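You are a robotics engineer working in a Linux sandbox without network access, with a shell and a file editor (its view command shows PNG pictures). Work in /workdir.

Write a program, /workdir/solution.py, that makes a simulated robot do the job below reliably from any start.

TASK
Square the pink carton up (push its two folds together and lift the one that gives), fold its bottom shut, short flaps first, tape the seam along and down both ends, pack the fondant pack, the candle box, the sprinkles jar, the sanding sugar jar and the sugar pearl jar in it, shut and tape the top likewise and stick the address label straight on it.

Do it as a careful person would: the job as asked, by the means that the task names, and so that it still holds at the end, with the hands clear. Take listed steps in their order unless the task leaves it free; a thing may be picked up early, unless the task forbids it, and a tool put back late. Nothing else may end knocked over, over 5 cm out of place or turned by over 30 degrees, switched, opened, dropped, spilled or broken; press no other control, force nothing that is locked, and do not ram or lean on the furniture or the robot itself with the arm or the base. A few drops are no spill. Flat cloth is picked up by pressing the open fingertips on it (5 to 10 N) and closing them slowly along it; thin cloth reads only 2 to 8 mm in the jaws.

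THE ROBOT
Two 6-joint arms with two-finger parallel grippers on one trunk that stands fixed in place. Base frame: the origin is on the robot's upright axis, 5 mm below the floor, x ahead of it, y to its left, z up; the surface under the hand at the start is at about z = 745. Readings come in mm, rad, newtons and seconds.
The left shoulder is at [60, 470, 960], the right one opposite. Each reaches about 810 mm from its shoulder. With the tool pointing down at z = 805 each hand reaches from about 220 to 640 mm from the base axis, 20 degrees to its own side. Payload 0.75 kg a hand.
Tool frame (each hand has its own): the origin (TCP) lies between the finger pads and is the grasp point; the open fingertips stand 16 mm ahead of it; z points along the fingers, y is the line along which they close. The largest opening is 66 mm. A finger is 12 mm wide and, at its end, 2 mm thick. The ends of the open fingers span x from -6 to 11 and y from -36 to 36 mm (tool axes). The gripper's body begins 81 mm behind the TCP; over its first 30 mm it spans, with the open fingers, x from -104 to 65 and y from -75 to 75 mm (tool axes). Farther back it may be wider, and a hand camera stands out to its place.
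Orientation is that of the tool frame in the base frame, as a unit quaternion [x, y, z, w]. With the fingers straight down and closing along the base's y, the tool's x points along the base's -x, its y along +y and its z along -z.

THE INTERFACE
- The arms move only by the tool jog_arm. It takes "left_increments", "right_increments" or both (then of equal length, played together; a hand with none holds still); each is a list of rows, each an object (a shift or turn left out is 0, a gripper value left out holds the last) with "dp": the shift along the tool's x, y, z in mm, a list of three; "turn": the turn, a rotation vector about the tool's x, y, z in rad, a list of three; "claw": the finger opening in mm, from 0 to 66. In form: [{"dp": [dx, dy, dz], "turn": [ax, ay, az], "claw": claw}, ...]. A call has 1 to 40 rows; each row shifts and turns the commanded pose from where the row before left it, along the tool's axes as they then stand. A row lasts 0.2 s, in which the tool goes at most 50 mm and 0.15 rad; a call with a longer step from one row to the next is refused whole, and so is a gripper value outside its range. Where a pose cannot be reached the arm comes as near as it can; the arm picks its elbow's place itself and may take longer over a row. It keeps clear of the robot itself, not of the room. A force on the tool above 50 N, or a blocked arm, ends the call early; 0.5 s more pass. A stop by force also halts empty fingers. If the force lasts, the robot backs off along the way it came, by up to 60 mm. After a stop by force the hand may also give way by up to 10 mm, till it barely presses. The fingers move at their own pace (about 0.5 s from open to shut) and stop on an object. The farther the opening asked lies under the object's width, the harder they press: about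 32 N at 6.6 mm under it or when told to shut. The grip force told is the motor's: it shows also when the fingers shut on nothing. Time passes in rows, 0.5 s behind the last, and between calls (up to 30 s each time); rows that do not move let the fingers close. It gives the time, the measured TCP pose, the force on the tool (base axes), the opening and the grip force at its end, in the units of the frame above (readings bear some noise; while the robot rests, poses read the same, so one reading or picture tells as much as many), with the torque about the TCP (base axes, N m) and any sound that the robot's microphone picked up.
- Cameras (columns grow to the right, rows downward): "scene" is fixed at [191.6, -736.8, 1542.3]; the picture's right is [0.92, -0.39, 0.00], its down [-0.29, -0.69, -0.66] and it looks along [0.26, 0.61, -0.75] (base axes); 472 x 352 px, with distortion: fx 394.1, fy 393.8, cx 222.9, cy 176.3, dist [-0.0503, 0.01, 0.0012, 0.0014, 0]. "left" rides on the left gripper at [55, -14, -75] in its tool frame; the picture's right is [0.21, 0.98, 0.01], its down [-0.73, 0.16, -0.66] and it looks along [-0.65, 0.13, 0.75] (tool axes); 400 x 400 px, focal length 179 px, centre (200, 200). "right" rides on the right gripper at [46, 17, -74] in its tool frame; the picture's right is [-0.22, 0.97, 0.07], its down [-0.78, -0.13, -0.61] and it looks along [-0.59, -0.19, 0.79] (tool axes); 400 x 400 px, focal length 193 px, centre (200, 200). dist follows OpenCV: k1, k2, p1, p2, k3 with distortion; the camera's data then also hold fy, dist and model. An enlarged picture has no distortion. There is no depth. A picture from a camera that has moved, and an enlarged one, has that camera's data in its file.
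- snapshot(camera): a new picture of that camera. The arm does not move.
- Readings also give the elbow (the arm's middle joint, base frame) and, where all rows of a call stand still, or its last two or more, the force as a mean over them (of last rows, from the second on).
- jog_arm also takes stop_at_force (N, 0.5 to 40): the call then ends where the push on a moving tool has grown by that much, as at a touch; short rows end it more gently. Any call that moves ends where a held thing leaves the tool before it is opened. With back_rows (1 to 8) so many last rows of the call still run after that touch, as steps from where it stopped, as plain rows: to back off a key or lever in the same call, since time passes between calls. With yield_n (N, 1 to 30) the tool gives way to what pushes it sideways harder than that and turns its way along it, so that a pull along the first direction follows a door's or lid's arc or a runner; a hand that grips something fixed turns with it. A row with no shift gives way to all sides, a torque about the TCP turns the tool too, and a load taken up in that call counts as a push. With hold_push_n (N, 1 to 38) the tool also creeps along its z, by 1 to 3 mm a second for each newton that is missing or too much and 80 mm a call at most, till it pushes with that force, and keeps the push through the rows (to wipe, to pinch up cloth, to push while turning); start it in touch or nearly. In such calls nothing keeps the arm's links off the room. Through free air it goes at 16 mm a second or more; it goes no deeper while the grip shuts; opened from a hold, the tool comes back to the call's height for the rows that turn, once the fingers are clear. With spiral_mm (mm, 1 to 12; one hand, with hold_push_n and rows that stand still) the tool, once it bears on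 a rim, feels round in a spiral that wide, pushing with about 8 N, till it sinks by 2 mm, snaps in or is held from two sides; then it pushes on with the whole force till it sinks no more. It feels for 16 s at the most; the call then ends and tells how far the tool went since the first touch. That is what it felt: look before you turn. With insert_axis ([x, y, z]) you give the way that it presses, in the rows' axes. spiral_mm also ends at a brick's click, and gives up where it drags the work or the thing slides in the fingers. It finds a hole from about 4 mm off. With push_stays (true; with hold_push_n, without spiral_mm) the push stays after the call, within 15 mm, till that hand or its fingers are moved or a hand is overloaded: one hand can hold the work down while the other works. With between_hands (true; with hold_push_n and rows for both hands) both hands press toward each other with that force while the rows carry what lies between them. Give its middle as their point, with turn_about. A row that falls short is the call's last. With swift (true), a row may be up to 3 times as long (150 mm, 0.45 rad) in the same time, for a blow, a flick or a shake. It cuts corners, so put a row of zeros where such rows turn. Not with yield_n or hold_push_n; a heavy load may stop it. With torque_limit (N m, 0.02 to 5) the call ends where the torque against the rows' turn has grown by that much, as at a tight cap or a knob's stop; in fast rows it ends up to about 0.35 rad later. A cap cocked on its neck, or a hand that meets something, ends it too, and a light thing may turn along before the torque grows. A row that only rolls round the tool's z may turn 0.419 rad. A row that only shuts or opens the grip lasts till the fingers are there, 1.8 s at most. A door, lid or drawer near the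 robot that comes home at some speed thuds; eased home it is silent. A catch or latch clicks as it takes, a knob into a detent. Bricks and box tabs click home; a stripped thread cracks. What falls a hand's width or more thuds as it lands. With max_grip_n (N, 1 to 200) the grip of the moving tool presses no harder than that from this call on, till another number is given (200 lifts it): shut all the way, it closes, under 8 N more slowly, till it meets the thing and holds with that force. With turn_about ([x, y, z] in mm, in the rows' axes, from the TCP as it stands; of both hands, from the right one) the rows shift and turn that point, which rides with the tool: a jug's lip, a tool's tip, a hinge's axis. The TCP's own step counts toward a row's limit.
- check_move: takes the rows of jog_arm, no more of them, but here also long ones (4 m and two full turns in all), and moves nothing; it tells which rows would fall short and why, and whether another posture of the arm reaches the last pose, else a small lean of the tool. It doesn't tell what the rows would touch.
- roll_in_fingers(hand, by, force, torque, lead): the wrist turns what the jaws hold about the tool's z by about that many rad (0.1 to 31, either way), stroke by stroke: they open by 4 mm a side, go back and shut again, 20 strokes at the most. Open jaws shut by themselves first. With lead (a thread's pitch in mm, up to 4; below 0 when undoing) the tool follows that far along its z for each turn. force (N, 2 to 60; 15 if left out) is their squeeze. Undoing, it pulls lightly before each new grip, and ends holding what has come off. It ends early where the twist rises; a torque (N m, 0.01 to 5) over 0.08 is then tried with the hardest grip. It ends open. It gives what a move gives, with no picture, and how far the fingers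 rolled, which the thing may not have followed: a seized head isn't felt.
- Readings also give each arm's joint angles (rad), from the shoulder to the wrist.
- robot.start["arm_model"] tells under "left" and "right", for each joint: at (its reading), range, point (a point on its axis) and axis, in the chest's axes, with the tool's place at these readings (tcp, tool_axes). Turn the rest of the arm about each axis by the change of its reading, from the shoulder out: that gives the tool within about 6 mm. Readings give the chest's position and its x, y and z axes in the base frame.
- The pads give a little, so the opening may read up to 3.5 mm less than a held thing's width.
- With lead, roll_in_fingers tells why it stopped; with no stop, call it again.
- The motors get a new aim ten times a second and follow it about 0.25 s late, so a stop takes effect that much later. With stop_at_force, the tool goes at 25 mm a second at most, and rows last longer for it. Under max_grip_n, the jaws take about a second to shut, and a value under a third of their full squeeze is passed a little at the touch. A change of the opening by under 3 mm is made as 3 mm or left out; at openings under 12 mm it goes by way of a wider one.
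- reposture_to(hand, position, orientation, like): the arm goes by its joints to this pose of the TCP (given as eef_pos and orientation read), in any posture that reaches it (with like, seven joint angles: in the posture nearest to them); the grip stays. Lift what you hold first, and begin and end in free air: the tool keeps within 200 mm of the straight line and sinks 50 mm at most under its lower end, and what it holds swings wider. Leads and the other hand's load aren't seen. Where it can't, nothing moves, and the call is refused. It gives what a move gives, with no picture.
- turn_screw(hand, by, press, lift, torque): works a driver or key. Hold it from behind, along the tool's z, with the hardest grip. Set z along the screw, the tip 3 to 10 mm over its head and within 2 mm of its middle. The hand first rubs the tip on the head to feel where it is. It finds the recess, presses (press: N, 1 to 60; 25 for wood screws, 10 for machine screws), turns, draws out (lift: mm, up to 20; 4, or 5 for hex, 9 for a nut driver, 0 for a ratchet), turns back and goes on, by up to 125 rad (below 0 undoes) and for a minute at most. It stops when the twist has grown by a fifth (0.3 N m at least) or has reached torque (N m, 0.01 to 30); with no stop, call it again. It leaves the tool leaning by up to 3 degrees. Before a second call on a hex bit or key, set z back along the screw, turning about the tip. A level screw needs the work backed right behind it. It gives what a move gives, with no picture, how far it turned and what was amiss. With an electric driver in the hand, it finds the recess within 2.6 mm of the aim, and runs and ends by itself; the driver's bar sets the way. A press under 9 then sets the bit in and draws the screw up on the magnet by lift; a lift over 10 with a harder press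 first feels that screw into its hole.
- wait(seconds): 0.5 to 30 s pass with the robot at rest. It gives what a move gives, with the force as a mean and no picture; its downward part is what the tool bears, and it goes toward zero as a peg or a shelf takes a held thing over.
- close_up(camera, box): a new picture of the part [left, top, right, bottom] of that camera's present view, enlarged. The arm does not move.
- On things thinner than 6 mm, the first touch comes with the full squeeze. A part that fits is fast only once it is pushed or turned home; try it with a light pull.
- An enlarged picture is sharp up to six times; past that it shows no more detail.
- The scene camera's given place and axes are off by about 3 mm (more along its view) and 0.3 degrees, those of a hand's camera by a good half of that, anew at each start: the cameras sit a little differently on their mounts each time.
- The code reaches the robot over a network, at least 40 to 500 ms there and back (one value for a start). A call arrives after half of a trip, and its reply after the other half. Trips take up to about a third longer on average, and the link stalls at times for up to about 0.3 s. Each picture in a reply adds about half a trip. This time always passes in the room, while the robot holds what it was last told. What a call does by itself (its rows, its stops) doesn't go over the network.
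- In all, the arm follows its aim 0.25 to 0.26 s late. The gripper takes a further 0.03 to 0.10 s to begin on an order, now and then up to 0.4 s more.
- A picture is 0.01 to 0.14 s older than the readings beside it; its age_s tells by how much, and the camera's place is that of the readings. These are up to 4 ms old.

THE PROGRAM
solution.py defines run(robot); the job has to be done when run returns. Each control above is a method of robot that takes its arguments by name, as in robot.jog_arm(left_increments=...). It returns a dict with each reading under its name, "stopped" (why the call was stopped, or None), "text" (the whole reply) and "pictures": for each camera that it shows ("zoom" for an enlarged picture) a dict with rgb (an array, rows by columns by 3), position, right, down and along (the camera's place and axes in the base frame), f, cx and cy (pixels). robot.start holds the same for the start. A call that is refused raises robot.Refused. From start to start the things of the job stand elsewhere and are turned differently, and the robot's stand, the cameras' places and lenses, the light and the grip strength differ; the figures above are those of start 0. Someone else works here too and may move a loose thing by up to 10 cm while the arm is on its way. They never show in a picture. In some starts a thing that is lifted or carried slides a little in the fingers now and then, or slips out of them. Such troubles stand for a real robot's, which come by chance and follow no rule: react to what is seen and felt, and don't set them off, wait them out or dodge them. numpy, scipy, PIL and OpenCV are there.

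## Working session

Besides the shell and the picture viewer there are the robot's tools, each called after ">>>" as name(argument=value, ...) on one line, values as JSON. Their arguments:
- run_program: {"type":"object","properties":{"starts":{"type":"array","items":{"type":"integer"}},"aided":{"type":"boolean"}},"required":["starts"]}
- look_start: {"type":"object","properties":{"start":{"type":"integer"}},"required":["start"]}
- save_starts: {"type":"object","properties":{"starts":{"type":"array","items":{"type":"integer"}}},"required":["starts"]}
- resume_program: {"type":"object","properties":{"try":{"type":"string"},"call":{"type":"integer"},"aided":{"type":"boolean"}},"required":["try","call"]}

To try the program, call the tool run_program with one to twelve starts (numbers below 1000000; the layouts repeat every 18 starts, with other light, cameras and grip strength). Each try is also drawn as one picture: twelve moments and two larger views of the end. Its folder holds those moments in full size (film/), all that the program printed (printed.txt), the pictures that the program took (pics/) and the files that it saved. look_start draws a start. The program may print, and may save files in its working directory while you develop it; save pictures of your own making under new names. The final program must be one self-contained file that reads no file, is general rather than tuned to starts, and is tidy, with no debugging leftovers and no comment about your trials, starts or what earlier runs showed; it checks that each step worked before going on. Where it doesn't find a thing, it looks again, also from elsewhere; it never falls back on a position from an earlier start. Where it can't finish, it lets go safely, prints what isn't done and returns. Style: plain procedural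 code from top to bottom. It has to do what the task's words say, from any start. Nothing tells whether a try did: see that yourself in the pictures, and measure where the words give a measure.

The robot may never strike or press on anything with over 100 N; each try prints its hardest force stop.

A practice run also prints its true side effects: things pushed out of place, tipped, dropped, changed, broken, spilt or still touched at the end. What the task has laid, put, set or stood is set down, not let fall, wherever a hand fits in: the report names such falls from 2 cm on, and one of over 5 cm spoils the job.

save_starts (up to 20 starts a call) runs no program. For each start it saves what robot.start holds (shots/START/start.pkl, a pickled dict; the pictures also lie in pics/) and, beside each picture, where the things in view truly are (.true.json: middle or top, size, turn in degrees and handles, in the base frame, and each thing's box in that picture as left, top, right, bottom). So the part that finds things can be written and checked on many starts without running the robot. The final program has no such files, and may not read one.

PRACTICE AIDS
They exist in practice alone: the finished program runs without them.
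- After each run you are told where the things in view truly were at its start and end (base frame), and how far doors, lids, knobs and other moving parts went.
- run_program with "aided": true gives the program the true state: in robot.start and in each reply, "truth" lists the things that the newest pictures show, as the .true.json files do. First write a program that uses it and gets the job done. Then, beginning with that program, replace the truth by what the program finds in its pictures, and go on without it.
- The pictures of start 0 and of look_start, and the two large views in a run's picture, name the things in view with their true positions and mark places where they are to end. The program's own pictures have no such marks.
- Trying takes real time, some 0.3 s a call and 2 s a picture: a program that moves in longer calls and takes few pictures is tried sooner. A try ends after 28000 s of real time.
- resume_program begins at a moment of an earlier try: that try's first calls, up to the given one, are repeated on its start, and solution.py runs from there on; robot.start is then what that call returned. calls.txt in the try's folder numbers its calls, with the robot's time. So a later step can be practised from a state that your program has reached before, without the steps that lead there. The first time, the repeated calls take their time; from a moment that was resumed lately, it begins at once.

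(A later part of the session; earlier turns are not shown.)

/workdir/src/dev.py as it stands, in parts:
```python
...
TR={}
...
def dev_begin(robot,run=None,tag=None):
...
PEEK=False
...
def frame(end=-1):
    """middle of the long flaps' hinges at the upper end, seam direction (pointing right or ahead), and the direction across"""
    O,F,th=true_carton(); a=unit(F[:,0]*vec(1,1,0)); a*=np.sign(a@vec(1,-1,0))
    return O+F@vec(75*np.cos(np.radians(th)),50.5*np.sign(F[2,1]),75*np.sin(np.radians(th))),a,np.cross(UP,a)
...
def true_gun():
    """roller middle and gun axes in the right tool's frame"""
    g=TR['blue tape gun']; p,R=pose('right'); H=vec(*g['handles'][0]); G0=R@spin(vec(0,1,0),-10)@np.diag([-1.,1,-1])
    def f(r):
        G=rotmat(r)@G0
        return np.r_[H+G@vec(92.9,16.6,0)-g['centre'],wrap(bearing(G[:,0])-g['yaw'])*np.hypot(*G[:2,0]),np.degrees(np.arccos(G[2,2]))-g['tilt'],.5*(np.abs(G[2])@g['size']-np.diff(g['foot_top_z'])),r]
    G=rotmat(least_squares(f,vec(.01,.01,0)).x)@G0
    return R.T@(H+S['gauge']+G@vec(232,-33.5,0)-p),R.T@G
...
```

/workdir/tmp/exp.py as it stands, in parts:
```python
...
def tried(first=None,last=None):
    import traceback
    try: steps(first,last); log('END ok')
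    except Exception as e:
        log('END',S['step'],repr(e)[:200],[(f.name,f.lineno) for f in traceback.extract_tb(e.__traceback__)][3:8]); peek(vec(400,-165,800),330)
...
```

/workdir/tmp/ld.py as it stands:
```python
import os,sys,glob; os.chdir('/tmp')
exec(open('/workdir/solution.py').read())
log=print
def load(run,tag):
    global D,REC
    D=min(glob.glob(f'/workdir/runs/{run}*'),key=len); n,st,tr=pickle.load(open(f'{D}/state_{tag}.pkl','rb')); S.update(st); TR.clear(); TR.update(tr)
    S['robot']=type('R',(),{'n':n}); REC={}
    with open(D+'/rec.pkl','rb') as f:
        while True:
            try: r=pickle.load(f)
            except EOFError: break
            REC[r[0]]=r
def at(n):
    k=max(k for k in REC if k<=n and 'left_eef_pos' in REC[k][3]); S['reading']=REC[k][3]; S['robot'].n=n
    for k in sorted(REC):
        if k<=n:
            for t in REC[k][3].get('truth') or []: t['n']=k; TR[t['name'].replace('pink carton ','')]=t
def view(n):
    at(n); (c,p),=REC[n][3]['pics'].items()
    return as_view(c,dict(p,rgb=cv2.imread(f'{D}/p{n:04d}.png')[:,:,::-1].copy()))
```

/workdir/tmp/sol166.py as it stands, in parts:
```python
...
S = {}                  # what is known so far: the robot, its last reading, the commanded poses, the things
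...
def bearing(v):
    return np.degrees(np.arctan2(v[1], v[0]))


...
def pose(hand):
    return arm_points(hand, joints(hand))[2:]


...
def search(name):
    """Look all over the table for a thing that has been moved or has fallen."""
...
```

View /workdir/tmp/a.png

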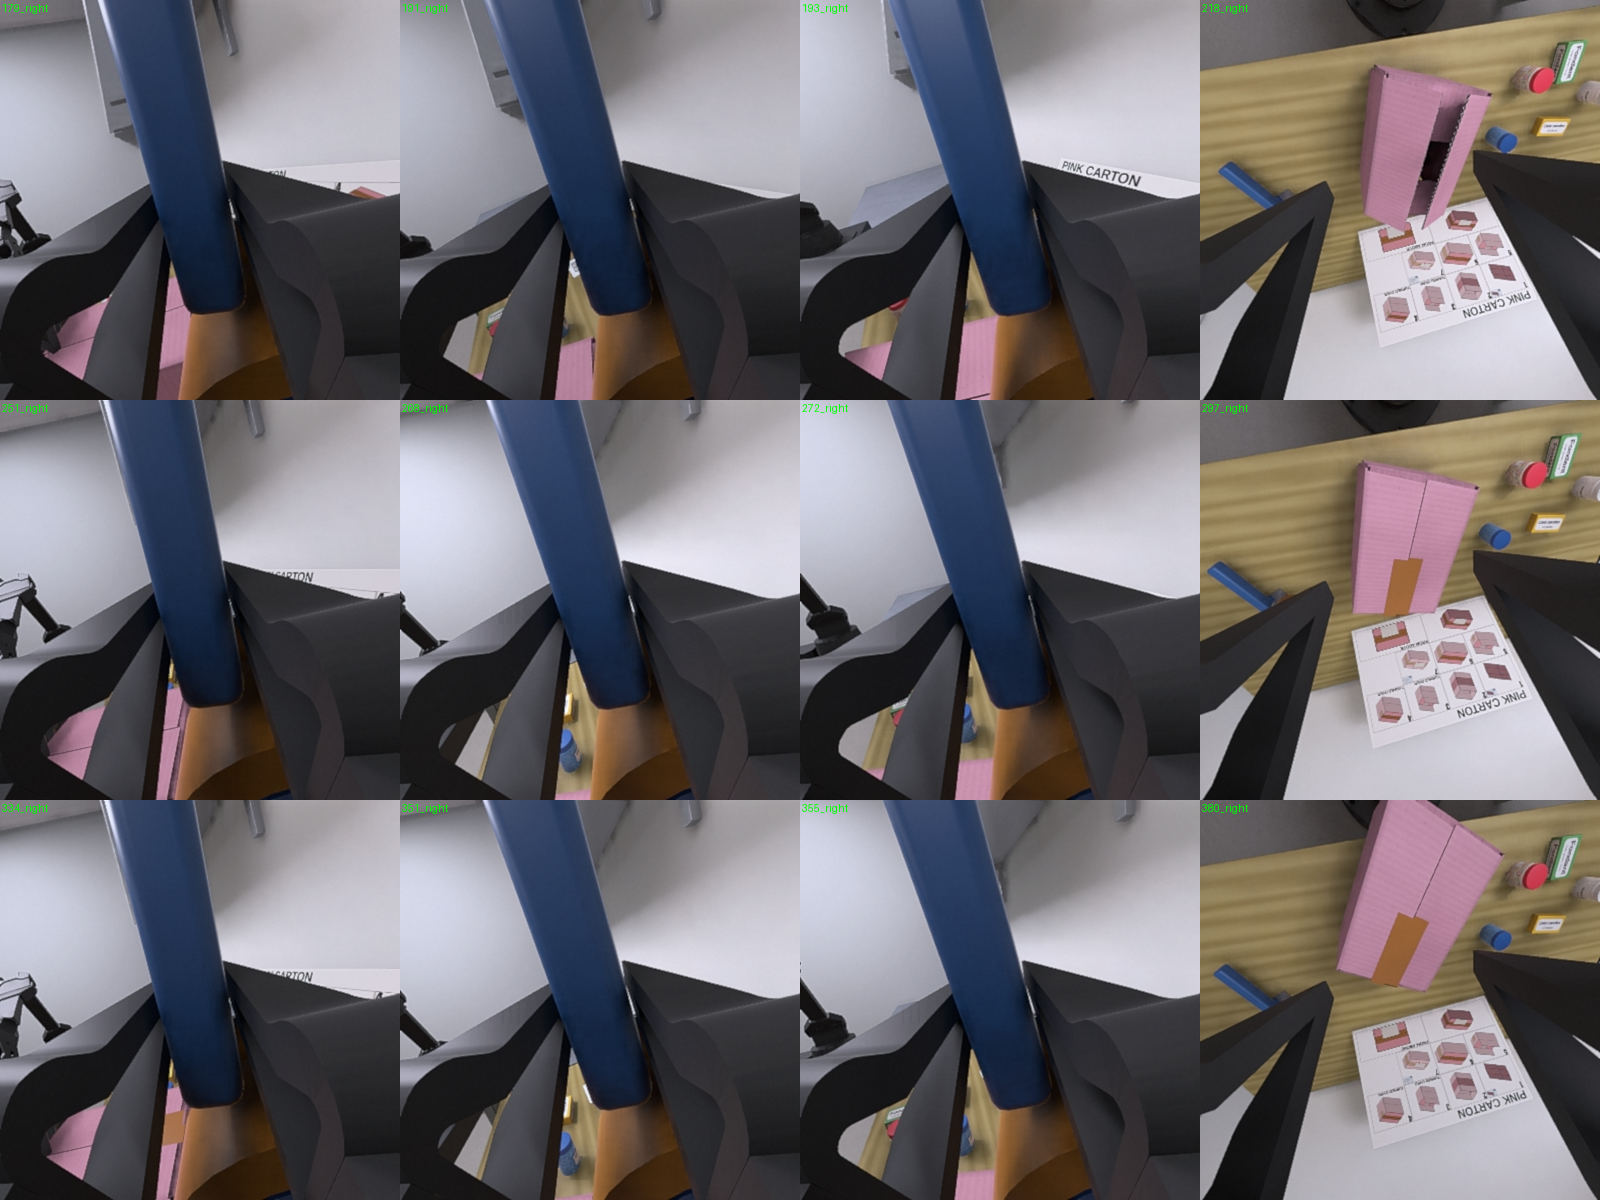

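```bash
cd /workdir && cat <<'E' | ./all.sh
def run(robot):
    global PEEK
    dev_begin(robot); tried(None,'bshut'); PEEK=True; tried('btape','btape')
E
```

```text
(no output)
```

>>> run_program(starts=[150], aided=true)

```text
start 150: the program ran to its end; ended at 825 s after 551 calls; force stops 0; side effects: none; picture: runs/167_start150/film.png
truly, at the start (base frame, mm): pink carton middle [432.0, -75.0, 740.0], turned -91.0 degrees; fondant pack middle [306.0, 216.0, 754.0], turned 5.0 degrees; pink carton inside top [387.0, -74.0, 817.0], turned -91.0 degrees; candle box middle [445.0, 245.0, 751.0], turned 86.0 degrees; sprinkles jar middle [333.0, 128.0, 772.0], turned -109.0 degrees; sanding sugar jar middle [458.0, 92.0, 772.0], turned 113.0 degrees; sugar pearl jar middle [368.0, 320.0, 772.0], turned 46.0 degrees; address label middle [582.0, 206.0, 813.0], turned -80.0 degrees; pink carton left bottom flap middle [348.0, -38.0, 747.0], turned to 0.0 degrees (shut 90.0, open 0.0); pink carton front bottom flap middle [343.0, -73.0, 740.0], turned to 0.0 degrees (shut 90.0, open 0.0); pink carton left wall middle [433.0, -40.0, 747.0], turned to 2.0 degrees (shut 90.0, open 0.0); pink carton back bottom flap middle [339.0, -223.0, 749.0], turned to 0.0 degrees (shut 90.0, open 0.0); pink carton back wall middle [428.0, -225.0, 749.0], turned to 178.0 degrees (shut 90.0, open 0.0); pink carton left top flap middle [518.0, -42.0, 747.0], turned to 0.0 degrees (shut 90.0, open 0.0); pink carton right bottom flap middle [342.0, -258.0, 743.0], turned to -0.0 degrees (shut 90.0, open 0.0); pink carton front top flap middle [521.0, -78.0, 740.0], turned to 0.0 degrees (shut 90.0, open 0.0)
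truly, at the end (base frame, mm): pink carton middle [359.0, -219.0, 865.0], turned -19.0 degrees; fondant pack middle [306.0, 216.0, 754.0], turned 5.0 degrees; pink carton inside top [385.0, -147.0, 909.0], turned -19.0 degrees; candle box middle [445.0, 245.0, 751.0], turned 86.0 degrees; sprinkles jar middle [333.0, 128.0, 772.0], turned -109.0 degrees; sanding sugar jar middle [458.0, 92.0, 772.0], turned 113.0 degrees; sugar pearl jar middle [368.0, 320.0, 772.0], turned 46.0 degrees; address label middle [582.0, 206.0, 813.0], turned -80.0 degrees; pink carton front bottom flap middle [372.0, -183.0, 915.0], turned to 90.0 degrees (shut 90.0, open 0.0); pink carton back wall middle [404.0, -72.0, 865.0], turned to 87.6 degrees (shut 90.0, open 0.0); pink carton back bottom flap middle [391.0, -108.0, 915.0], turned to 90.0 degrees (shut 90.0, open 0.0); pink carton left bottom flap middle [312.0, -120.0, 912.0], turned to 89.7 degrees (shut 90.0, open 0.0); pink carton left wall middle [276.0, -109.0, 865.0], turned to 92.4 degrees (shut 90.0, open 0.0); pink carton right bottom flap middle [451.0, -172.0, 912.0], turned to 90.0 degrees (shut 90.0, open 0.0); pink carton front top flap middle [359.0, -219.0, 776.0], turned to 0.3 degrees (shut 90.0, open 0.0); pink carton back top flap middle [403.0, -73.0, 776.0], turned to 1.6 degrees (shut 90.0, open 0.0)
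truly, parts that move: pink carton left bottom flap turns from 90 (shut) to 0 (open) degrees: 0 at the start, -0.4 to 106.5 on the way, 89.7 at the end; pink carton front bottom flap turns from 90 (shut) to 0 (open) degrees: 0 at the start, -1.4 to 90.3 on the way, 90 at the end; pink carton left wall turns from 90 (shut) to 0 (open) degrees: 2 at the start, 2 to 135 on the way, 92.4 at the end; pink carton back bottom flap turns from 90 (shut) to 0 (open) degrees: 0 at the start, -1.4 to 90.3 on the way, 90 at the end; pink carton back wall turns from 90 (shut) to 0 (open) degrees: 178 at the start, 45 to 178 on the way, 87.6 at the end; pink carton left top flap turns from 90 (shut) to 0 (open) degrees: 0 at the start, 0 to 0 on the way, 0 at the end; pink carton right bottom flap turns from 90 (shut) to 0 (open) degrees: -0 at the start, -0 to 158.3 on the way, 90 at the end; pink carton front top flap turns from 90 (shut) to 0 (open) degrees: 0 at the start, -0.4 to 13.3 on the way, 0.3 at the end
```

```bash
cd /workdir && sed -n '/MARK bshut/,$p' runs/167_start150/log.txt | grep -v "TRUE [a-z]" | cut -c1-190 | head -120
```

```text
MARK bshut call 129 t 246.5 11:23:44
END ok
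[133] carton [ 414. -174.  -19.   91.   86.   89.   90.   54.] err [1.  1.  0.1] 92 in 0.88 out 0.00 
[138] carton [ 416. -173.  -21.   92.   90.   91.   90.   91.] err [ 1.6  1.4 -0.8] 92 in 0.93 out 0.02 
[141] hold t=260.4 | l p[ 312 -116  904] e[-1  1 -1] F[-2  4 14] M[-7 -3 -1] w66.1 | r p[ 424 -172  932] e[0 2 0] F[ 3  2 20] M[-3  2  0] w65.2
[148] carton [ 415. -172.  -20.   92.   86.   87.   90.   91.] err [ 0.7  1.4 -0.5] 92 in 0.90 out 0.00 
swing 52.343233123134056 [  0. 150. -75.]
[151] restate right [  5   2 -41  -3  15   2] [  3  -8 -18   0   4   1]
[153] seen gun [ 516. -490.   30.] err [-1.3  0.3 -0.1] sc 0.78 [0.1 0.1] gun 0.89 0.00
[155] gun t=275.9 | r p[ 554 -467  762] e[-1  0  1] F[-2  0  6] M[0 0 2] w21.8
[158] held gun [-1.7  1.5  7.5] err [-4.6 -4.8 23. ] 19
Mz -0.10 moved [ 7. 17.]   roller [138.4 -61.  -33.2] in hand [-4.  6.  2.] [ -0.4 -19.4  -0.7] lean -7.2 skew -6.7 cant 6.9
MARK pre call 161 t 288.6 11:24:40
Mz -0.88 moved [ 6. 16.]   roller [129.7 -64.9 -41. ] in hand [-6.  9.  1.] [  0.4 -19.3  -1.6] lean -5.9 skew -7.4 cant 7.0
Mz -1.26 moved [ 6. 16.]   roller [129.1 -67.3 -41.1] in hand [-5. 14. -2.] [  2.9 -19.7  -2.5] lean -5.5 skew -4.7 cant 7.0
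Mz -0.96 moved [ 6. 16.]   roller [128.7 -66.  -31.1] in hand [-6. 17. -0.] [  2.6 -19.3  -3.4] lean -5.5 skew -4.2 cant 7.1
Mz -1.35 moved [ 6. 16.]   roller [128.3 -64.9 -29.8] in hand [-6. 17.  1.] [  1.4 -19.   -3.6] lean -5.9 skew -5.4 cant 7.2
Mz -1.22 moved [ 6. 16.]   roller [129.9 -63.3 -20.3] in hand [-7. 19.  3.] [ -0.  -18.9  -4.5] lean -5.4 skew -6.8 cant 7.3
Mz -1.26 moved [ 6. 16.]   roller [128.  -63.9  -6.8] in hand [-7. 18.  2.] [  1.1 -18.9  -3.9] lean -5.9 skew -5.4 cant 7.2
Mz 0.02 moved [ 7. 16.]   roller [136.3 -60.6  26.6] in hand [-8. 19.  2.] [  0.7 -19.   -4.2] lean -2.1 skew -6.4 cant 7.1
[176] held gun [-7.3  2.6 10.4] err [ -9.5 -18.9  33.8] 20
Mz 0.22 moved [ 7. 16.]   roller [ 98.5 -70.   19. ] in hand [-6. 17. -1.] [  3.7 -19.6  -3.2] lean 3.0 skew -4.4 cant 10.3
[179] held gun [-5.4  1.9  7.3] err [ -7.5 -16.9  26.2] 21
Mz 0.23 moved [ 7. 16.]   roller [ 96.7 -58.2  18.3] in hand [-5. 12. -2.] [  2.5 -20.1  -2. ] lean 2.4 skew -5.8 cant 7.1
[182] held gun [-5.6  2.4  7.2] err [ -8.6 -12.   26.7] 21
Mz 0.18 moved [ 7. 16.]   roller [ 39.  -54.4  19. ] in hand [-3. 11. -3.] [  2.1 -20.6  -1.9] lean 1.4 skew -6.3 cant 7.9
Mz 0.14 moved [ 7. 17.]   roller [ 35.8 -53.8  18.2] in hand [-3. 10. -3.] [  2.7 -20.6  -1.6] lean 1.3 skew -5.4 cant 8.1
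MARK anchor call 188 t 315.8 11:25:21
Mz 0.39 moved [ 7. 17.]   roller [-147.7  -35.7  -10.5] in hand [-2.  7. -3.] [  1.9 -20.8  -0.5] lean 56.2 skew -11.4 cant 6.9
Mz 0.22 moved [ 7. 17.]   roller [-131.1  -36.6   -6.2] in hand [-3.  6. -4.] [  2.8 -20.8  -0.3] lean 56.4 skew -12.5 cant 7.1
Mz 0.50 moved [ 7. 17.]   roller [-130.1  -38.7   -6.4] in hand [-1.  5. -4.] [  2.5 -21.1  -0.1] lean 56.3 skew -13.4 cant 7.1
Mz 1.12 moved [ 7. 17.]   roller [-130.1  -40.3   -3.1] in hand [ 0.  0. -6.] [  1.6 -21.9   1.2] lean 57.6 skew -14.6 cant 6.1
Mz 0.97 moved [ 7. 17.]   roller [-129.5  -43.6  -13. ] in hand [-0. -1. -7.] [  1.7 -22.    1.4] lean 58.6 skew -14.7 cant 6.2
Mz 1.07 moved [ 7. 17.]   roller [-130.2  -42.3  -12.5] in hand [ 0. -2. -6.] [  1.8 -21.8   1.5] lean 59.5 skew -14.3 cant 6.1
Mz 1.14 moved [ 7. 17.]   roller [-130.4  -42.   -11.7] in hand [ 0. -3. -6.] [  2.  -21.6   1.8] lean 59.8 skew -14.1 cant 6.1
Mz 1.08 moved [ 7. 17.]   roller [-129.8  -43.   -18.6] in hand [ 0. -3. -7.] [  1.9 -22.1   1.9] lean 60.1 skew -14.4 cant 6.1
Mz 1.04 moved [ 7. 17.]   roller [-129.8  -43.   -26.6] in hand [ 0. -3. -7.] [  2.  -22.1   1.9] lean 60.1 skew -14.4 cant 6.1
Mz 1.20 moved [ 7. 17.]   roller [-129.8  -41.9  -27.1] in hand [ 1. -5. -6.] [  1.1 -21.9   2.6] lean 60.0 skew -14.7 cant 5.1
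Mz 0.04 moved [ 7. 17.]   roller [-205.4  -33.3   74.7] in hand [ 5. -4. -7.] [  2.7 -22.    3. ] lean -3.6 skew -3.7 cant 8.7
MARK cut call 212 t 347.2 11:26:06
[219] carton [ 425. -155.  -13.   93.   86.   51.   90.   50.] err [-0.8  0.8 -0.1] 92 in 0.86 out 0.01 
[222] carton [ 425. -155.  -13.   93.   86.   52.   90.   50.] err [-0.8  0.8 -0.1] 92 in 0.86 out 0.01 
[224] crease t=376.1 | l p[ 342 -111  928] e[-1  0  0] F[ 1 -3 14] M[1 0 0] w0.0 | r p[ 320 -232 1143] e[0 0 0] F[6 5 5] M[ 0 -1  1] w65.9
[228] carton [ 425. -159.  -12.   91.   90.   89.   90.   49.] err [0.6 0.3 0.1] 92 in 0.90 out 0.00 
[233] carton [ 425. -159.  -13.   92.   86.   90.   90.   91.] err [ 0.6  0.  -1.1] 92 in 0.94 out 0.02 
[236] hold t=388.4 | l p[ 317 -114  905] e[ 1  2 -1] F[ 1 -5 17] M[-5 -3 -1] w66.1 | r p[ 433 -157  932] e[-2  0  0] F[-1 -1 21] M[-5  4  1] w65.5
[242] carton [ 425. -157.  -12.   92.   90.   86.   90.   90.] err [0.2 1.4 0.2] 92 in 0.91 out 0.00 
swing 77.51267398676335 [  0. 150. -60.]
[245] restate right [  8   3 -36  -3   5   0] [  3 -13  -6   1  -6   0]
[247] seen gun [ 510. -492.   26.] err [-0.5  0.2  0.1] sc 0.72 [0.1 0.1] gun 0.87 0.00
[249] gun t=403.4 | r p[ 553 -472  767] e[3 0 6] F[-15  -1   9] M[3 4 2] w21.8
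[252] held gun [ 4.6  6.3 -0. ] err [ 4.9 -1.3  2.9] 22
Mz -0.12 moved [ 0. -1.]   roller [147.5  -1.7 -38.2] in hand [-1.  3.  4.] [  1.1 -20.    0.3] lean -7.2 skew 1.2 cant -0.0
MARK pre call 255 t 415.5 11:27:23
Mz -0.52 moved [ 0. -1.]   roller [128.8  -1.4 -47.2] in hand [0. 5. 3.] [  2.8 -20.1  -0. ] lean -7.2 skew 2.4 cant -0.4
  [258] heard: rip
Mz -0.97 moved [ 0. -1.]   roller [127.8  -1.6 -47.2] in hand [-1.  7.  3.] [  2.7 -19.9  -0.7] lean -7.2 skew 2.4 cant -0.4
  [260] heard: rip
Mz -0.84 moved [ 0. -1.]   roller [126.7  -1.1 -34.6] in hand [-1.  7.  5.] [  2.  -19.6  -0.9] lean -7.7 skew 2.3 cant -0.3
Mz -0.87 moved [ 0. -1.]   roller [126.7   2.2 -25.7] in hand [-3.  8.  7.] [ -1.3 -19.5  -1.6] lean -7.7 skew -0.9 cant 0.0
Mz -1.15 moved [ 0. -1.]   roller [127.1   1.5 -20.4] in hand [-1. 11.  7.] [  2.1 -19.   -2.2] lean -7.9 skew 2.5 cant -1.0
Mz -1.21 moved [ 0. -1.]   roller [127.8   3.1 -20.3] in hand [-4. 16.  8.] [  0.3 -18.8  -3.6] lean -8.0 skew 0.7 cant -1.1
  [268] heard: rip
Mz -0.98 moved [ 0. -1.]   roller [126.2   1.2  -8.5] in hand [-3. 15.  7.] [  2.8 -18.9  -3.2] lean -8.7 skew 3.4 cant -1.4
Mz 0.16 moved [ 0. -1.]   roller [145.1   2.7  22. ] in hand [-5. 17.  7.] [  2.3 -18.8  -3.5] lean -1.8 skew 1.8 cant -1.0
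[274] held gun [4.9 5.7 1.8] err [  7.5 -16.8   4.5] 22
  [275] heard: rip
Mz -0.84 moved [-0. -1.]   roller [126.4 -11.3   1.5] in hand [-8. 16.  5.] [  1.3 -19.2  -3.7] lean 6.2 skew -2.0 cant 0.8
[277] held gun [-5.2  2.1  1.1] err [  8.2 -16.6   3.1] 23
Mz -1.42 moved [-7. -7.]   roller [126.9   1.2  -4.9] in hand [-12.  49.  24.] [ -1.1 -13.6 -13.6] lean 15.9 skew -7.0 cant -4.1
  [280] heard: rip
Mz -0.13 moved [-49.  -1.]   roller [124.6  33.4  -7. ] in hand [-13.  39.  27.] [ -0.1 -12.9 -10.4] lean 9.4 skew 5.4 cant -4.0
MARK anchor call 283 t 443.1 11:28:02
  [284] heard: snap
Mz -0.87 moved [-55.  -0.]   roller [-77.5  42.8  18.1] in hand [-21.  13.  56.] [-2.6 -5.3 -3.3] lean 62.1 skew 16.9 cant -12.0
Mz -0.54 moved [-55.  -0.]   roller [-60.1  43.2  18.2] in hand [-21.  14.  54.] [-1.8 -5.3 -3.6] lean 62.0 skew 16.6 cant -11.0
Mz -0.26 moved [-55.  -0.]   roller [-52.6  42.6  17.6] in hand [-22.  14.  54.] [-2.2 -5.6 -3.7] lean 62.3 skew 15.5 cant -11.0
Mz 0.51 moved [-55.  -0.]   roller [-44.9  51.2  23.5] in hand [-22.   4.  64.] [-2.5 -2.7 -0.5] lean 66.3 skew 17.6 cant -11.8
Mz 0.44 moved [-55.  -0.]   roller [-37.6  53.2  40. ] in hand [-22.   2.  65.] [-2.7 -2.7 -0.3] lean 72.9 skew 18.4 cant -11.9
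Mz 0.88 moved [-55.   0.]   roller [-34.1  53.1  56.5] in hand [-21.  -1.  63.] [-1.8 -3.2  0.6] lean 79.6 skew 19.4 cant -10.9
Mz 0.46 moved [-55.   0.]   roller [-30.9  54.   73. ] in hand [-22.  -2.  63.] [-2.1 -2.9  0.9] lean 85.2 skew 20.5 cant -10.9
Mz 0.50 moved [-55.   0.]   roller [-18.7  49.5 107.4] in hand [-22.  -4.  62.] [-1.8 -3.3  1. ] lean 96.4 skew 20.2 cant -10.7
Mz 0.43 moved [-55.   0.]   roller [-14.7  44.8 103.1] in hand [-22.  -4.  61.] [-1.9 -3.4  1.2] lean 97.3 skew 19.3 cant -10.8
Mz 0.44 moved [-55.   0.]   roller [-16.4  46.3  91.6] in hand [-21.  -4.  63.] [-1.8 -3.1  1.3] lean 96.9 skew 19.7 cant -10.9
Mz 0.42 moved [-55.   0.]   roller [-13.6  44.5  82.4] in hand [-22.  -4.  61.] [-1.9 -3.5  1.1] lean 96.6 skew 18.8 cant -10.9
Mz 0.04 moved [-55.  -0.]   roller [-131.7   37.3   67.1] in hand [-22.   8.  59.] [ 0.3 -3.9 -1.1] lean -0.6 skew 7.2 cant -15.8
MARK cut call 309 t 476.7 11:28:45
[316] carton [ 371. -144.  -20.   88.   90.   87.   90.   85.] err [-1.3  0.7 -0.1] 87 in 0.86 out 0.00 
[316] carton [ 371. -144.  -20.   88.   90.   87.   90.   90.] err [-1.3  0.7 -0.1] 87 in 0.87 out 0.00 
[318] wall 1 ###############...........
[320] wall -1 ..........................
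tape [0.19, 1.0, 0.0, 0.0]
[324] carton [ 371. -143.  -19.   87.   90.   82.   84.   89.] err [-1.8  1.   0.4] 87 in 0.86 out 0.00 
[326] crease t=520.5 | l p[296 -90 928] e[1 0 0] F[ 1 -4 15] M[ 1 -1  1] w0.0 | r p[ 256 -379 1040] e[0 0 0] F[5 0 3] M[-1  1 -1] w65.9
[330] carton [ 371. -145.  -20.   88.   90.   89.   84.   88.] err [-0.4  0.5 -0.2] 87 in 0.89 out 0.00 
[335] carton [ 372. -144.  -20.   88.   90.   90.   90.   90.] err [-0.5  0.4 -1. ] 87 in 0.93 out 0.04 
[338] hold t=534.5 | l p[271 -87 905] e[2 1 0] F[ 1  1 16] M[-7 -3  0] w66.1 | r p[ 379 -143  932] e[-3  2  0] F[ 1  1 21] M[-2  3  0] w65.2
[344] carton [ 372. -143.  -20.   88.   90.   89.   85.   88.] err [-0.4  0.5 -0.2] 87 in 0.91 out 0.00 
swing 77.51267398676335 [  0. 150. -60.]
[348] seen gun [ 513. -483.   28.] err [-1.3  0.1  0.5] sc 0.74 [0.1 0.1] gun 0.85 0.00
swing 73.96329637392174 [  0. 150. -60.]
[351] seen gun [ 513. -483.   28.] err [-1.2  0.3  0. ] sc 0.76 [0.1 0.1] gun 0.90 0.00
[353] gun t=551.0 | r p[ 550 -463  761] e[-2 -2  0] F[-1  0  5] M[1 5 1] w21.8
[356] held gun [-3.3  0.3  7.5] err [-7.6 -5.7 26.2] 18
Mz -0.11 moved [ 1. -1.]   roller [149.  -31.2 -30.3] in hand [-3.  4. -4.] [  0.9 -20.6   0.1] lean -6.8 skew 1.8 cant 7.9
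MARK pre call 359 t 563.0 11:30:11
Mz -0.44 moved [ 1. -1.]   roller [126.1 -33.8 -36.2] in hand [-2.  4. -5.] [  3.1 -20.5   0.2] lean -7.5 skew 3.7 cant 8.0
Mz -1.03 moved [ 1. -1.]   roller [125.2 -32.3 -35.8] in hand [-2.  5. -4.] [  1.5 -20.5   0. ] lean -8.0 skew 2.3 cant 8.2
Mz -1.30 moved [ 1. -1.]   roller [127.1 -29.7 -37.8] in hand [-6. 14. -1.] [ -0.5 -19.6  -3.3] lean -7.7 skew 0.5 cant 7.5
Mz -1.31 moved [ 1. -1.]   roller [125.6 -30.5 -36.9] in hand [-6. 15. -1.] [  0.6 -19.6  -3.2] lean -8.2 skew 1.7 cant 7.7
Mz -1.03 moved [ 1. -1.]   roller [126.5 -30.2 -23.9] in hand [-6. 17. -1.] [  0.3 -19.6  -3.7] lean -8.2 skew 1.7 cant 7.7
Mz -1.51 moved [ 1. -1.]   roller [126.5 -27.2 -21.7] in hand [-7. 20.  2.] [ -1.2 -18.9  -4.7] lean -8.9 skew -0.0 cant 7.2
Mz -1.33 moved [ 0. -1.]   roller [125.9 -29.9 -10.2] in hand [-7. 20. -0.] [  1.2 -19.3  -4.5] lean -8.9 skew 2.9 cant 7.2
Mz -0.74 moved [ 1. -1.]   roller [121.7 -27.9   9.6] in hand [-6. 18.  2.] [  1.  -18.8  -4.2] lean -9.8 skew 3.2 cant 6.5
Mz -0.03 moved [ 1. -0.]   roller [ 93.5 -22.5  20.4] in hand [-6. 20.  1.] [  1.1 -19.3  -4.4] lean -15.5 skew 6.4 cant 6.2
Mz -0.24 moved [ 1. -0.]   roller [ 65.3 -24.4  38.5] in hand [-5. 21.  2.] [  0.6 -18.8  -4.8] lean -26.5 skew 8.1 cant 4.8
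Mz -0.31 moved [ 1. -0.]   roller [ 37.5 -27.8  67.6] in hand [-4. 21.  1.] [  0.8 -19.1  -4.9] lean -38.9 skew 11.1 cant 2.0
Mz -0.04 moved [ 1. -1.]   roller [119.4 -33.5  37.5] in hand [-2. -9. -3.] [ -0.8 -20.7   3.6] lean -9.7 skew 0.5 cant 9.1
[384] held gun [-5.8  0.9  7.1] err [-12.1   9.7  26.5] 19
Mz 0.51 moved [ 1. -0.]   roller [ 81.5 -31.6  18.4] in hand [ -0. -11.  -3.] [ -1.  -20.7   4.2] lean -4.7 skew -1.1 cant 8.1
```

```bash
cd /workdir && cat > tmp/hg0.py <<'E'
exec(open('/workdir/tmp/ld.py').read())
cases=[]
for f in sorted(glob.glob('/workdir/runs/1[3-6]*/log.txt')):
    d=os.path.dirname(f); ns=[int(n) for n in re.findall(r'\[(\d+)\] held gun',open(f).read())]
    sts=sorted((pickle.load(open(s,'rb'))[0],s) for s in glob.glob(d+'/state_*.pkl'))
    if not ns or not sts: continue
    load(os.path.basename(d),os.path.basename(sts[0][1])[6:-4])
    for n in ns:
        try: v=view(n)
        except Exception as e: continue
        if TR['blue tape gun']['n']!=n: continue
        p,R=pose('right')
        v={k:x for k,x in v.items() if k not in('smooth','tint','light')}; v['eye']=R.T@(v['eye']-p); v['axes']=R.T@v['axes']
        cases.append((os.path.basename(d),n,v,true_gun(),S['pink']['right'],S['wood']['right']))
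pickle.dump(cases,open('/workdir/tmp/hgcases.pkl','wb')); print(len(cases),len({c[0] for c in cases}))
load('167_start150','bshut')
for n in (148,152,153,158,161):
    at(n); print(n,frame()[0],bearing(frame()[1]),max(t['n'] for k,t in TR.items() if 'flap' in k or 'wall' in k))
E
python3 -W ignore tmp/hg0.py; nproc; grep -h "held gun" runs/1[4-6]*/log.txt | python3 -c "
import sys,re,numpy as np
A=np.array([[float(x) for x in re.search(r'err \[([^\]]*)\] (\d+)',l).expand(r'\1 \2').split()] for l in sys.stdin if 'err [' in l])
print(len(A)); print(np.percentile(A,[0,1,5,25,50,75,95,99,100],axis=0).round(1))"
```

```text
296 61
148 [ 417.2 -174.5  914.5] -19.710843717687023 148
152 [ 417.3 -174.4  914.5] -19.659411857217417 152
153 [ 417.3 -174.4  914.5] -19.659411857217417 153
158 [ 430.1 -159.5  915.1] -13.195790841207925 158
161 [ 430.1 -159.5  915.1] -13.195790841207925 161
2
234
[[-21.3 -32.2  -9.4  15. ]
 [-16.1 -30.5  -8.7  16. ]
 [ -9.  -18.6  -5.5  19. ]
 [  1.6  -5.1  -2.1  24. ]
 [  3.1  -1.4  -0.3  27. ]
 [  4.6   0.8   2.6  30. ]
 [  6.2   3.4  26.2  35. ]
 [  7.5  11.5  43.   38. ]
 [  8.4  13.6  52.6  41. ]]
```

```bash
cd /workdir && ls && ls src && wc -l src/* solution.py tmp/sol166.py && python3 strip.py tmp/sol_now.py && diff tmp/sol_now.py tmp/sol166.py && echo same
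```

```text
__pycache__
all.sh
dry.py
dryall.sh
ed.py
lg.sh
lgs.sh
mk.sh
mont.py
ov.sh
pics
pk.sh
pp.py
rec.py
runs
sec.sh
shots
show.sh
solution.py
src
start0
strip.py
sum.sh
tmp
tools.py
tp.sh
vt.py
base.py
base_old.py
carton.py
dev.py
dev0.py
flaps.py
flip.py
goods.py
label.py
open.py
room.py
run.py
see.py
survey.py
tape.py
things.py
   390 src/base.py
   198 src/base_old.py
    92 src/carton.py
   191 src/dev.py
    19 src/dev0.py
   258 src/flaps.py
    34 src/flip.py
   304 src/goods.py
    78 src/label.py
   269 src/open.py
    61 src/room.py
    57 src/run.py
   165 src/see.py
    94 src/survey.py
   250 src/tape.py
   241 src/things.py
  2505 solution.py
  2248 tmp/sol166.py
  7454 total
unused globals set()
S keys used once ['gun home']
2249 lines; longest 139 ; over 140: 0
same
```

```bash
cd /workdir && cp tmp/sol166.py solution.py && cat src/tape.py
```

```text
# ---------------------------------------------------------------- the tape gun

GUN_TILT = spin(vec(0, 1, 0), 20)
ROLLER = vec(-192, -32, -8) @ GUN_TILT           # in the tool frame
GUN_AXES = GUN_TILT.T @ np.diag([-1.0, 1, -1])
GUN_POINTS = ROLLER + np.vstack([lattice((-154, -46, 3), (6, 114, 3), (-28, 28, 2)),
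                                 lattice((0, 14, 2), (-14, 14, 2), (-28, 28, 2))]) @ GUN_AXES.T


def gun_ways(swing, lift=0):
    """Way points that roll the gun, which lies on its side, up onto its roller; it is shifted and turned by `swing`."""
    handle, u = vec(*S["seen"]["gun"][:2], S["table"] + 29), heading(S["seen"]["gun"][2])
    v, ways = np.cross(UP, u), []
    R, p, foot = aim(-UP, x=-u) @ GUN_TILT, handle + 45 * u - 6 * UP, handle + 232 * u - 40 * v - 29 * UP
    for roll, pitch in ((0, 0), (17, 5), (35, 10), (52, 15), (70, 20), (85, 30), (91, 40)):
        t = min(roll / 70, 1)
        Q = spin(UP, swing[2] * t) @ spin(v, pitch) @ spin(u, roll)
        ways.append(way(vec(*p[:2] + swing[:2] * t, S["table"] + (Q @ (p - foot))[2] + lift * t + max(pitch - 28, 0)), Q @ R))
    return ways


def best_swing():
    """The least shift and turn with which the arm gets the gun up, clear of the other things."""
    swings, others = [], [S["things"]["leaflet"], PLATFORM, block(S["work"], spin(UP, S["yaw"]), (230, 170, 360))]
    for swing in lattice((-100, 100, 5), (-50, 150, 5), (-90, 30, 9)):
        ways = gun_ways(swing)
        rollers = np.array([w["p"] + w["R"] @ ROLLER for w in ways])
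        inside = on_table(rollers)
        if inside.min() > min(inside[0] - 5, 25) and reaches("right", raised(ways[0], 100), *ways, raised(ways[-1], 115)):
            room = min(gaps(np.vstack([hand_points(w["p"], w["R"], 20), w["p"] + GUN_POINTS @ w["R"].T]), others).min() for w in ways)
            swings.append((5 * min(room, 35) - np.linalg.norm(rollers[-1] - rollers[0]) - 0.3 * abs(swing[2]), swing))
    if not swings:
        raise Failed("the tape gun is out of reach")
    log('swing', *max(swings, key=lambda s: s[0]))
    return max(swings, key=lambda s: s[0])[1]


def take_gun():
    for _ in range(5):
        before, S["swing"] = S["seen"]["gun"], best_swing()
        ways = gun_ways(S["swing"])
        travel(right=onto("right", dict(raised(ways[0], 100), claw=60), *ways))
        if look_for("gun", "right") and np.abs(S["seen"]["gun"] - before).max() < 16:
            ways = gun_ways(S["swing"])
            travel(right=dict(raised(ways[0], 50), claw=45))
            move(right=[ways[0], way(claw=0), way()], speed=80, max_grip_n=200)
            rep('gun', 'right')
            if 12 < opening("right") < 28:
                move(right=ways[1:] + [raised(ways[-1], 115)], speed=100)
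            if 12 < opening("right") < 28:
                S["held"] = "gun", "right", *aimed("right")
                return
            let_go("right", 50)
    raise Failed("the tape gun could not be taken")


def return_gun():
    """Lay the gun down where it first lay, unless it was moved since. It settles a little ahead of where it is let go."""
    home, swing = S.setdefault("gun home", (S["seen"]["gun"], S["swing"]))
    if np.linalg.norm((S["seen"]["gun"] - home)[:2]) < 45:
        S["swing"] = swing
        note("gun", home - np.r_[12 * heading(home[2] + 30), 0, 0, 0])
    ways, S["slid"] = gun_ways(S["swing"], 12)[::-1], np.zeros(3)
    travel(right=onto("right", raised(ways[0], 115), *ways))
    S["held"] = None
    move(right=ways + [way(claw=45), way(), raised(ways[-1], 120)], speed=100)


def recover_gun():
    """Find the gun that has slipped out of the fingers, and take it back to its place."""
    place, swing = S["seen"]["gun"], S["swing"]
    search("gun")
    take_gun()
    note("gun", place)
    S["swing"] = swing
    return_gun()


def see_held_gun():
    """Find how the gun sits in the fingers, from where its blue and orange parts end. Tells whether it sits well."""
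    view, (p, R), chance, spread = snap("right"), pose("right"), np.random.default_rng(0), vec(8, 1.5, 5, 1.5, 10, 5)
    edges = ([((x, 10 * side, 11), (0, side, 0)) for x, side in lattice((-50, 45, 10), (-1, 1, 2))]
             + [((72.5, y, 11), (1, 0, 0)) for y in np.linspace(-6, 6, 8)]
             + [((132, 27, 22) + 37.5 * heading(deg), heading(deg)) for deg in range(170, 340, 8)]
             + [((118, -25, z), (0, 1, 0)) for z in np.linspace(-10, 25, 8)])
    points = ROLLER + (np.cumsum(edges, axis=1).reshape(-1, 3) - (232, -33.5, 0)) @ GUN_AXES.T
    best = chance.normal(size=(3000, 6))
    for step in np.maximum(12 * 0.82 ** np.arange(18), 2.5):
        trials = chance.choice(best, 3000) + 0.9 * chance.multivariate_normal(np.zeros(6), np.cov(best.T), 3000)
        shifts, turns = np.hsplit(trials * spread, 2)
        pixels = project(view, p + (points @ rotmat(np.radians(-turns)) + shifts[:, None]) @ R.T)
        at, warmer = pixels[:, ::2], pixels[:, 1::2] - pixels[:, ::2]
        warmer *= step / (np.linalg.norm(warmer, axis=2, keepdims=True) + 1e-6)
        warmth = cv2.GaussianBlur(view["tint"][..., 0] - view["tint"][..., 1], (0, 0), step / 2.5)
        scores = np.nansum(np.tanh((sample(warmth, at + warmer) - sample(warmth, at - warmer)) / 0.6), 1) - 0.15 * (trials ** 2).sum(1)
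        best = trials[np.argsort(scores)[-100:]]
    S["slid"] = (best.mean(0) * spread)[::2]
    log(f"[{S['robot'].n}] held gun", S["slid"], 'err', held_gun()[0] - true_gun()[0], round(scores.max()))
    return (np.abs(S["slid"]) < (18, 9, 12)).all()


def held_gun():
    """The roller's place and the gun's axes in the tool frame."""
    x, z, pitch = S.get("slid", (0, 0, 0))
    return spin(vec(0, 1, 0), pitch) @ ROLLER + (x, 0, z), spin(vec(0, 1, 0), pitch) @ GUN_AXES


def gun_at(box, s, z, lean, ahead=0, up=0):
    """A way point with the gun's roller at s along the seam and z over it, and its handle leaning toward the robot.

    At the near end the gun is skewed if the forearm would else be rolled to its stop."""
    (C, a, m), (roller, axes) = box, held_gun()
    place, push = C + s * a - 2 * m + z * UP, ahead * a + up * UP
    for skew in range(15):
        R = spin(UP, skew) @ spin(m, -lean) @ np.column_stack([-UP, a, -m]) @ axes.T
        q = joints_for("right", place - R @ roller, R, vec(0, 0, 1.5, 2.5, 1.5, 0))
        if s > 0 or q is None or abs(q[3]) < 2.965:
            break
    return way(place - R @ roller, R, push=np.r_[push, np.cross(R @ roller / 1000, push)])


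def choose_work_place(height):
    """Where the carton of that height is to stand: as far ahead as the leaflet leaves room for the gun, up to a limit."""
    leaflet = S["things"]["leaflet"]
    for x in range(415, 344, -5):
        S["work"], S["yaw"] = vec(max(x, S["edge"] + 147), WORK_Y, S["table"]), np.interp(x, (345, 385), (-9, -15))
        far = gun_at((S["work"] + height * UP, heading(S["yaw"]), heading(S["yaw"] + 90)), 142, -60, -7)
        if ((leaflet["centre"] - far["p"] - GUN_POINTS @ far["R"].T) @ leaflet["axes"][:, 0]).min() > -10:
            return


def tape_wall(box, s, lean, heights, torque):
    """Roll along an end wall in short steps, while the left hand pushes the other way.

    The gun twists in the fingers, so the wrist turns on till it bears enough or the tape is heard to run off; at the
    far end the roller sinks with that. As the handle prises the fingers apart, it creeps toward a right angle with them."""
    def roll(z, share, twist):
        point, width = gun_at(box, s, z + min(7 * twist, 16) * (s > 0), lean, -3 * np.sign(s) * share, -share), opening("right")
        point["push"][3:] += np.sign(s) * twist * box[2]
        move(right=point, left=pushing(way(), 2.5 * np.sign(s) * share * box[1] - 12 * UP), speed=30)
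        S["slid"][2] += (20 - S["slid"][2]) * 0.065 * (opening("right") - width)
        _LOG.write('tw %.2f w %.1f ' % (twist, opening('right'))); rp(box)
        return "rip" in S["heard"], torque + np.sign(s) * moment("right") @ pose("right")[1][:, 2]

    twist, ran = 0, roll(heights[0], 0.4, 0)[0]
    for z in heights[1:] if ran else heights:
        ran, lack = roll(z, 1, twist)
        while not ran and lack > 0.04 and twist < 5.5:
            twist += (1 + twist / 4) * (lack + 0.06)
            ran, lack = roll(z, 1, twist)


def tape_ways(box):
    """The gun's way points at the far end, on the seam, at the near end and for the cut."""
    return [[gun_at(box, *place) for place in places] for places in (
        ((144, -31, -7), (128, 2, -7), (130, 36, -5)),
        ((100, 40, 0), (94, 28, 0), (93, 14, 0, 0, -6), (80, 14, 0, -1, -8), (40, 14, 0, -1, -9)),
        ((-95, 14, 10, -1, -9), (-112, 15, 20, -1, -2), (-138, 14, 35, -1), (-142, 0, 52, -1), (-135, -13, 58, 0, -1)),
        ((-125, -44, 52, 2, -1), (-126, -48, 42, 2, -2), (-130, -48, 30, 2, -2), (-180, -20, 30), (-190, 60, 0)))]


def bring_gun(box):
    """Fetch the gun to the carton's far end, and take it anew if it has slid far in the fingers."""
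    for attempt in range(4):
        take_gun()
        travel(right=onto("right", raised(tape_ways(box)[0][0], 30 * UP - 130 * box[2])))
        if (see_held_gun() or attempt > 1) and reaches("right", *sum(tape_ways(box), []), most=604):
            return
        return_gun()
    raise Failed("the tape gun does not stay firm in the fingers")


def roll_tape(box, torque):
    """Lay the tape up the far end, along the seam and down the near end, and cut it there."""
    _, a, m = box
    hold = pushing(way(), -12 * UP)
    far = tape_ways(box)[0]
    travel(right=raised(far[0], -30 * m))
    travel(right=far[0], speed=60)
    rp(box); mark('pre')
    tape_wall(box, 125, -7, (-33, -22, -11, 2), torque)
    far = tape_ways(box)[0]
    move(left=hold, right=far[1:], speed=40)
    for _ in range(4):
        if pose("right")[0][2] < far[-1]["p"][2] - 5:
            travel(right=far[-1], speed=40)
    rp(box)
    see_held_gun()
    for _ in range(3):      # the gun may slide in the fingers as it is set on the seam
        pitch = S["slid"][2]
        move(right=tape_ways(box)[1][:3], speed=40); rp(box)
        see_held_gun()
        if abs(S["slid"][2] - pitch) < 2.5:
            break
    top, near = tape_ways(box)[1:3]
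    move(right=top[3:], speed=40); rp(box)
    anchor = on_flap(box, "left", 90, 28, hooked(spin(UP, -70) @ a), -30, 1, 12, 66, 1)
    lift_left_hand()
    travel(left=[onto("left", raised(anchor, 60 * UP + 25 * m), anchor), raised(anchor, 12)])
    move(left=[raised(anchor, 0), anchor], speed=60); rp(box); mark('anchor')
    move(right=near, speed=50); rp(box)
    tape_wall(box, -125, 57, (-13, -22, -31, -40), torque)
    cut = tape_ways(box)[3]
    move(left=hold, right=cut, speed=50); rp(box)
    travel(left=[way(), raised(anchor, 30 * UP + 15 * m), raised(anchor, 90 * UP + 100 * m)],
           right=[way(), way(), raised(cut[-1], 50 * a - 150 * m)]); mark('cut')


def tape_is_on():
    """Look down past each end of the carton: the tape has to run along the whole seam and on down the wall."""
    C, a, m = see_carton()
    if S["standing"][[5, 7]].min() < 70:
        return False
    shares = []
    for end, beyond in ((1, 174), (-1, 196)):
        eye, tilts = C + end * beyond * a - 10 * m + 124 * UP, [aim(slant(a, pitch), x=end * a) for pitch in (90, 80, 70, 60)]
        places = [way(eye + R @ vec(-46, 0, 74), R, 66) for R in tilts]
        travel(right=onto("right", max(places, key=lambda place: reaches("right", place, most=600))))
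        view = snap("right")
        bare = likeness(view, S["pink"]["right"] + (0.1, 0), (0.2, 0.1))
        for strip in (lattice((20, 105, 18), (-10, 10, 3), (1, 0, 1)), lattice((113, 0, 1), (-10, 10, 3), (-28, -4, 13))):
            shares.append(np.mean(sample(bare, project(view, C + strip[None] @ np.array([end * a, m, UP]))) < 0.2))
        log(f"[{S['robot'].n}] wall", end, ''.join('.#'[int(b < 0.2)] for b in sample(bare, project(view, C + lattice((113, 0, 1), (0, 0, 1), (0, -100, 26))[None] @ np.array([end * a, m, UP])))[0]))
    stand_back(["right"])
    log('tape', np.round(shares, 2).tolist())
    return min(shares) > 0.8


def tape_end():
    """Tape the folded end, and go over it again with more force where the tape has not taken."""
    for again, torque in enumerate((1.12, 1.25, 1.35, 1.35)):
        try:
            if again:
                S["folds"] = vec(90, 70, 90, 70)
                fold_left_flap()
            hold_shut()
            box = carton_box()
            bring_gun(box)
            roll_tape(box, torque)
            stand_back(["left"])
            return_gun()
        except Failed as why:
            log('RETRY', why)
            retreat()
            S["folds"] = vec(90, 70, 90, 70)
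        if tape_is_on():
            return
    raise Failed("the tape does not run along the seam and down both ends")
```

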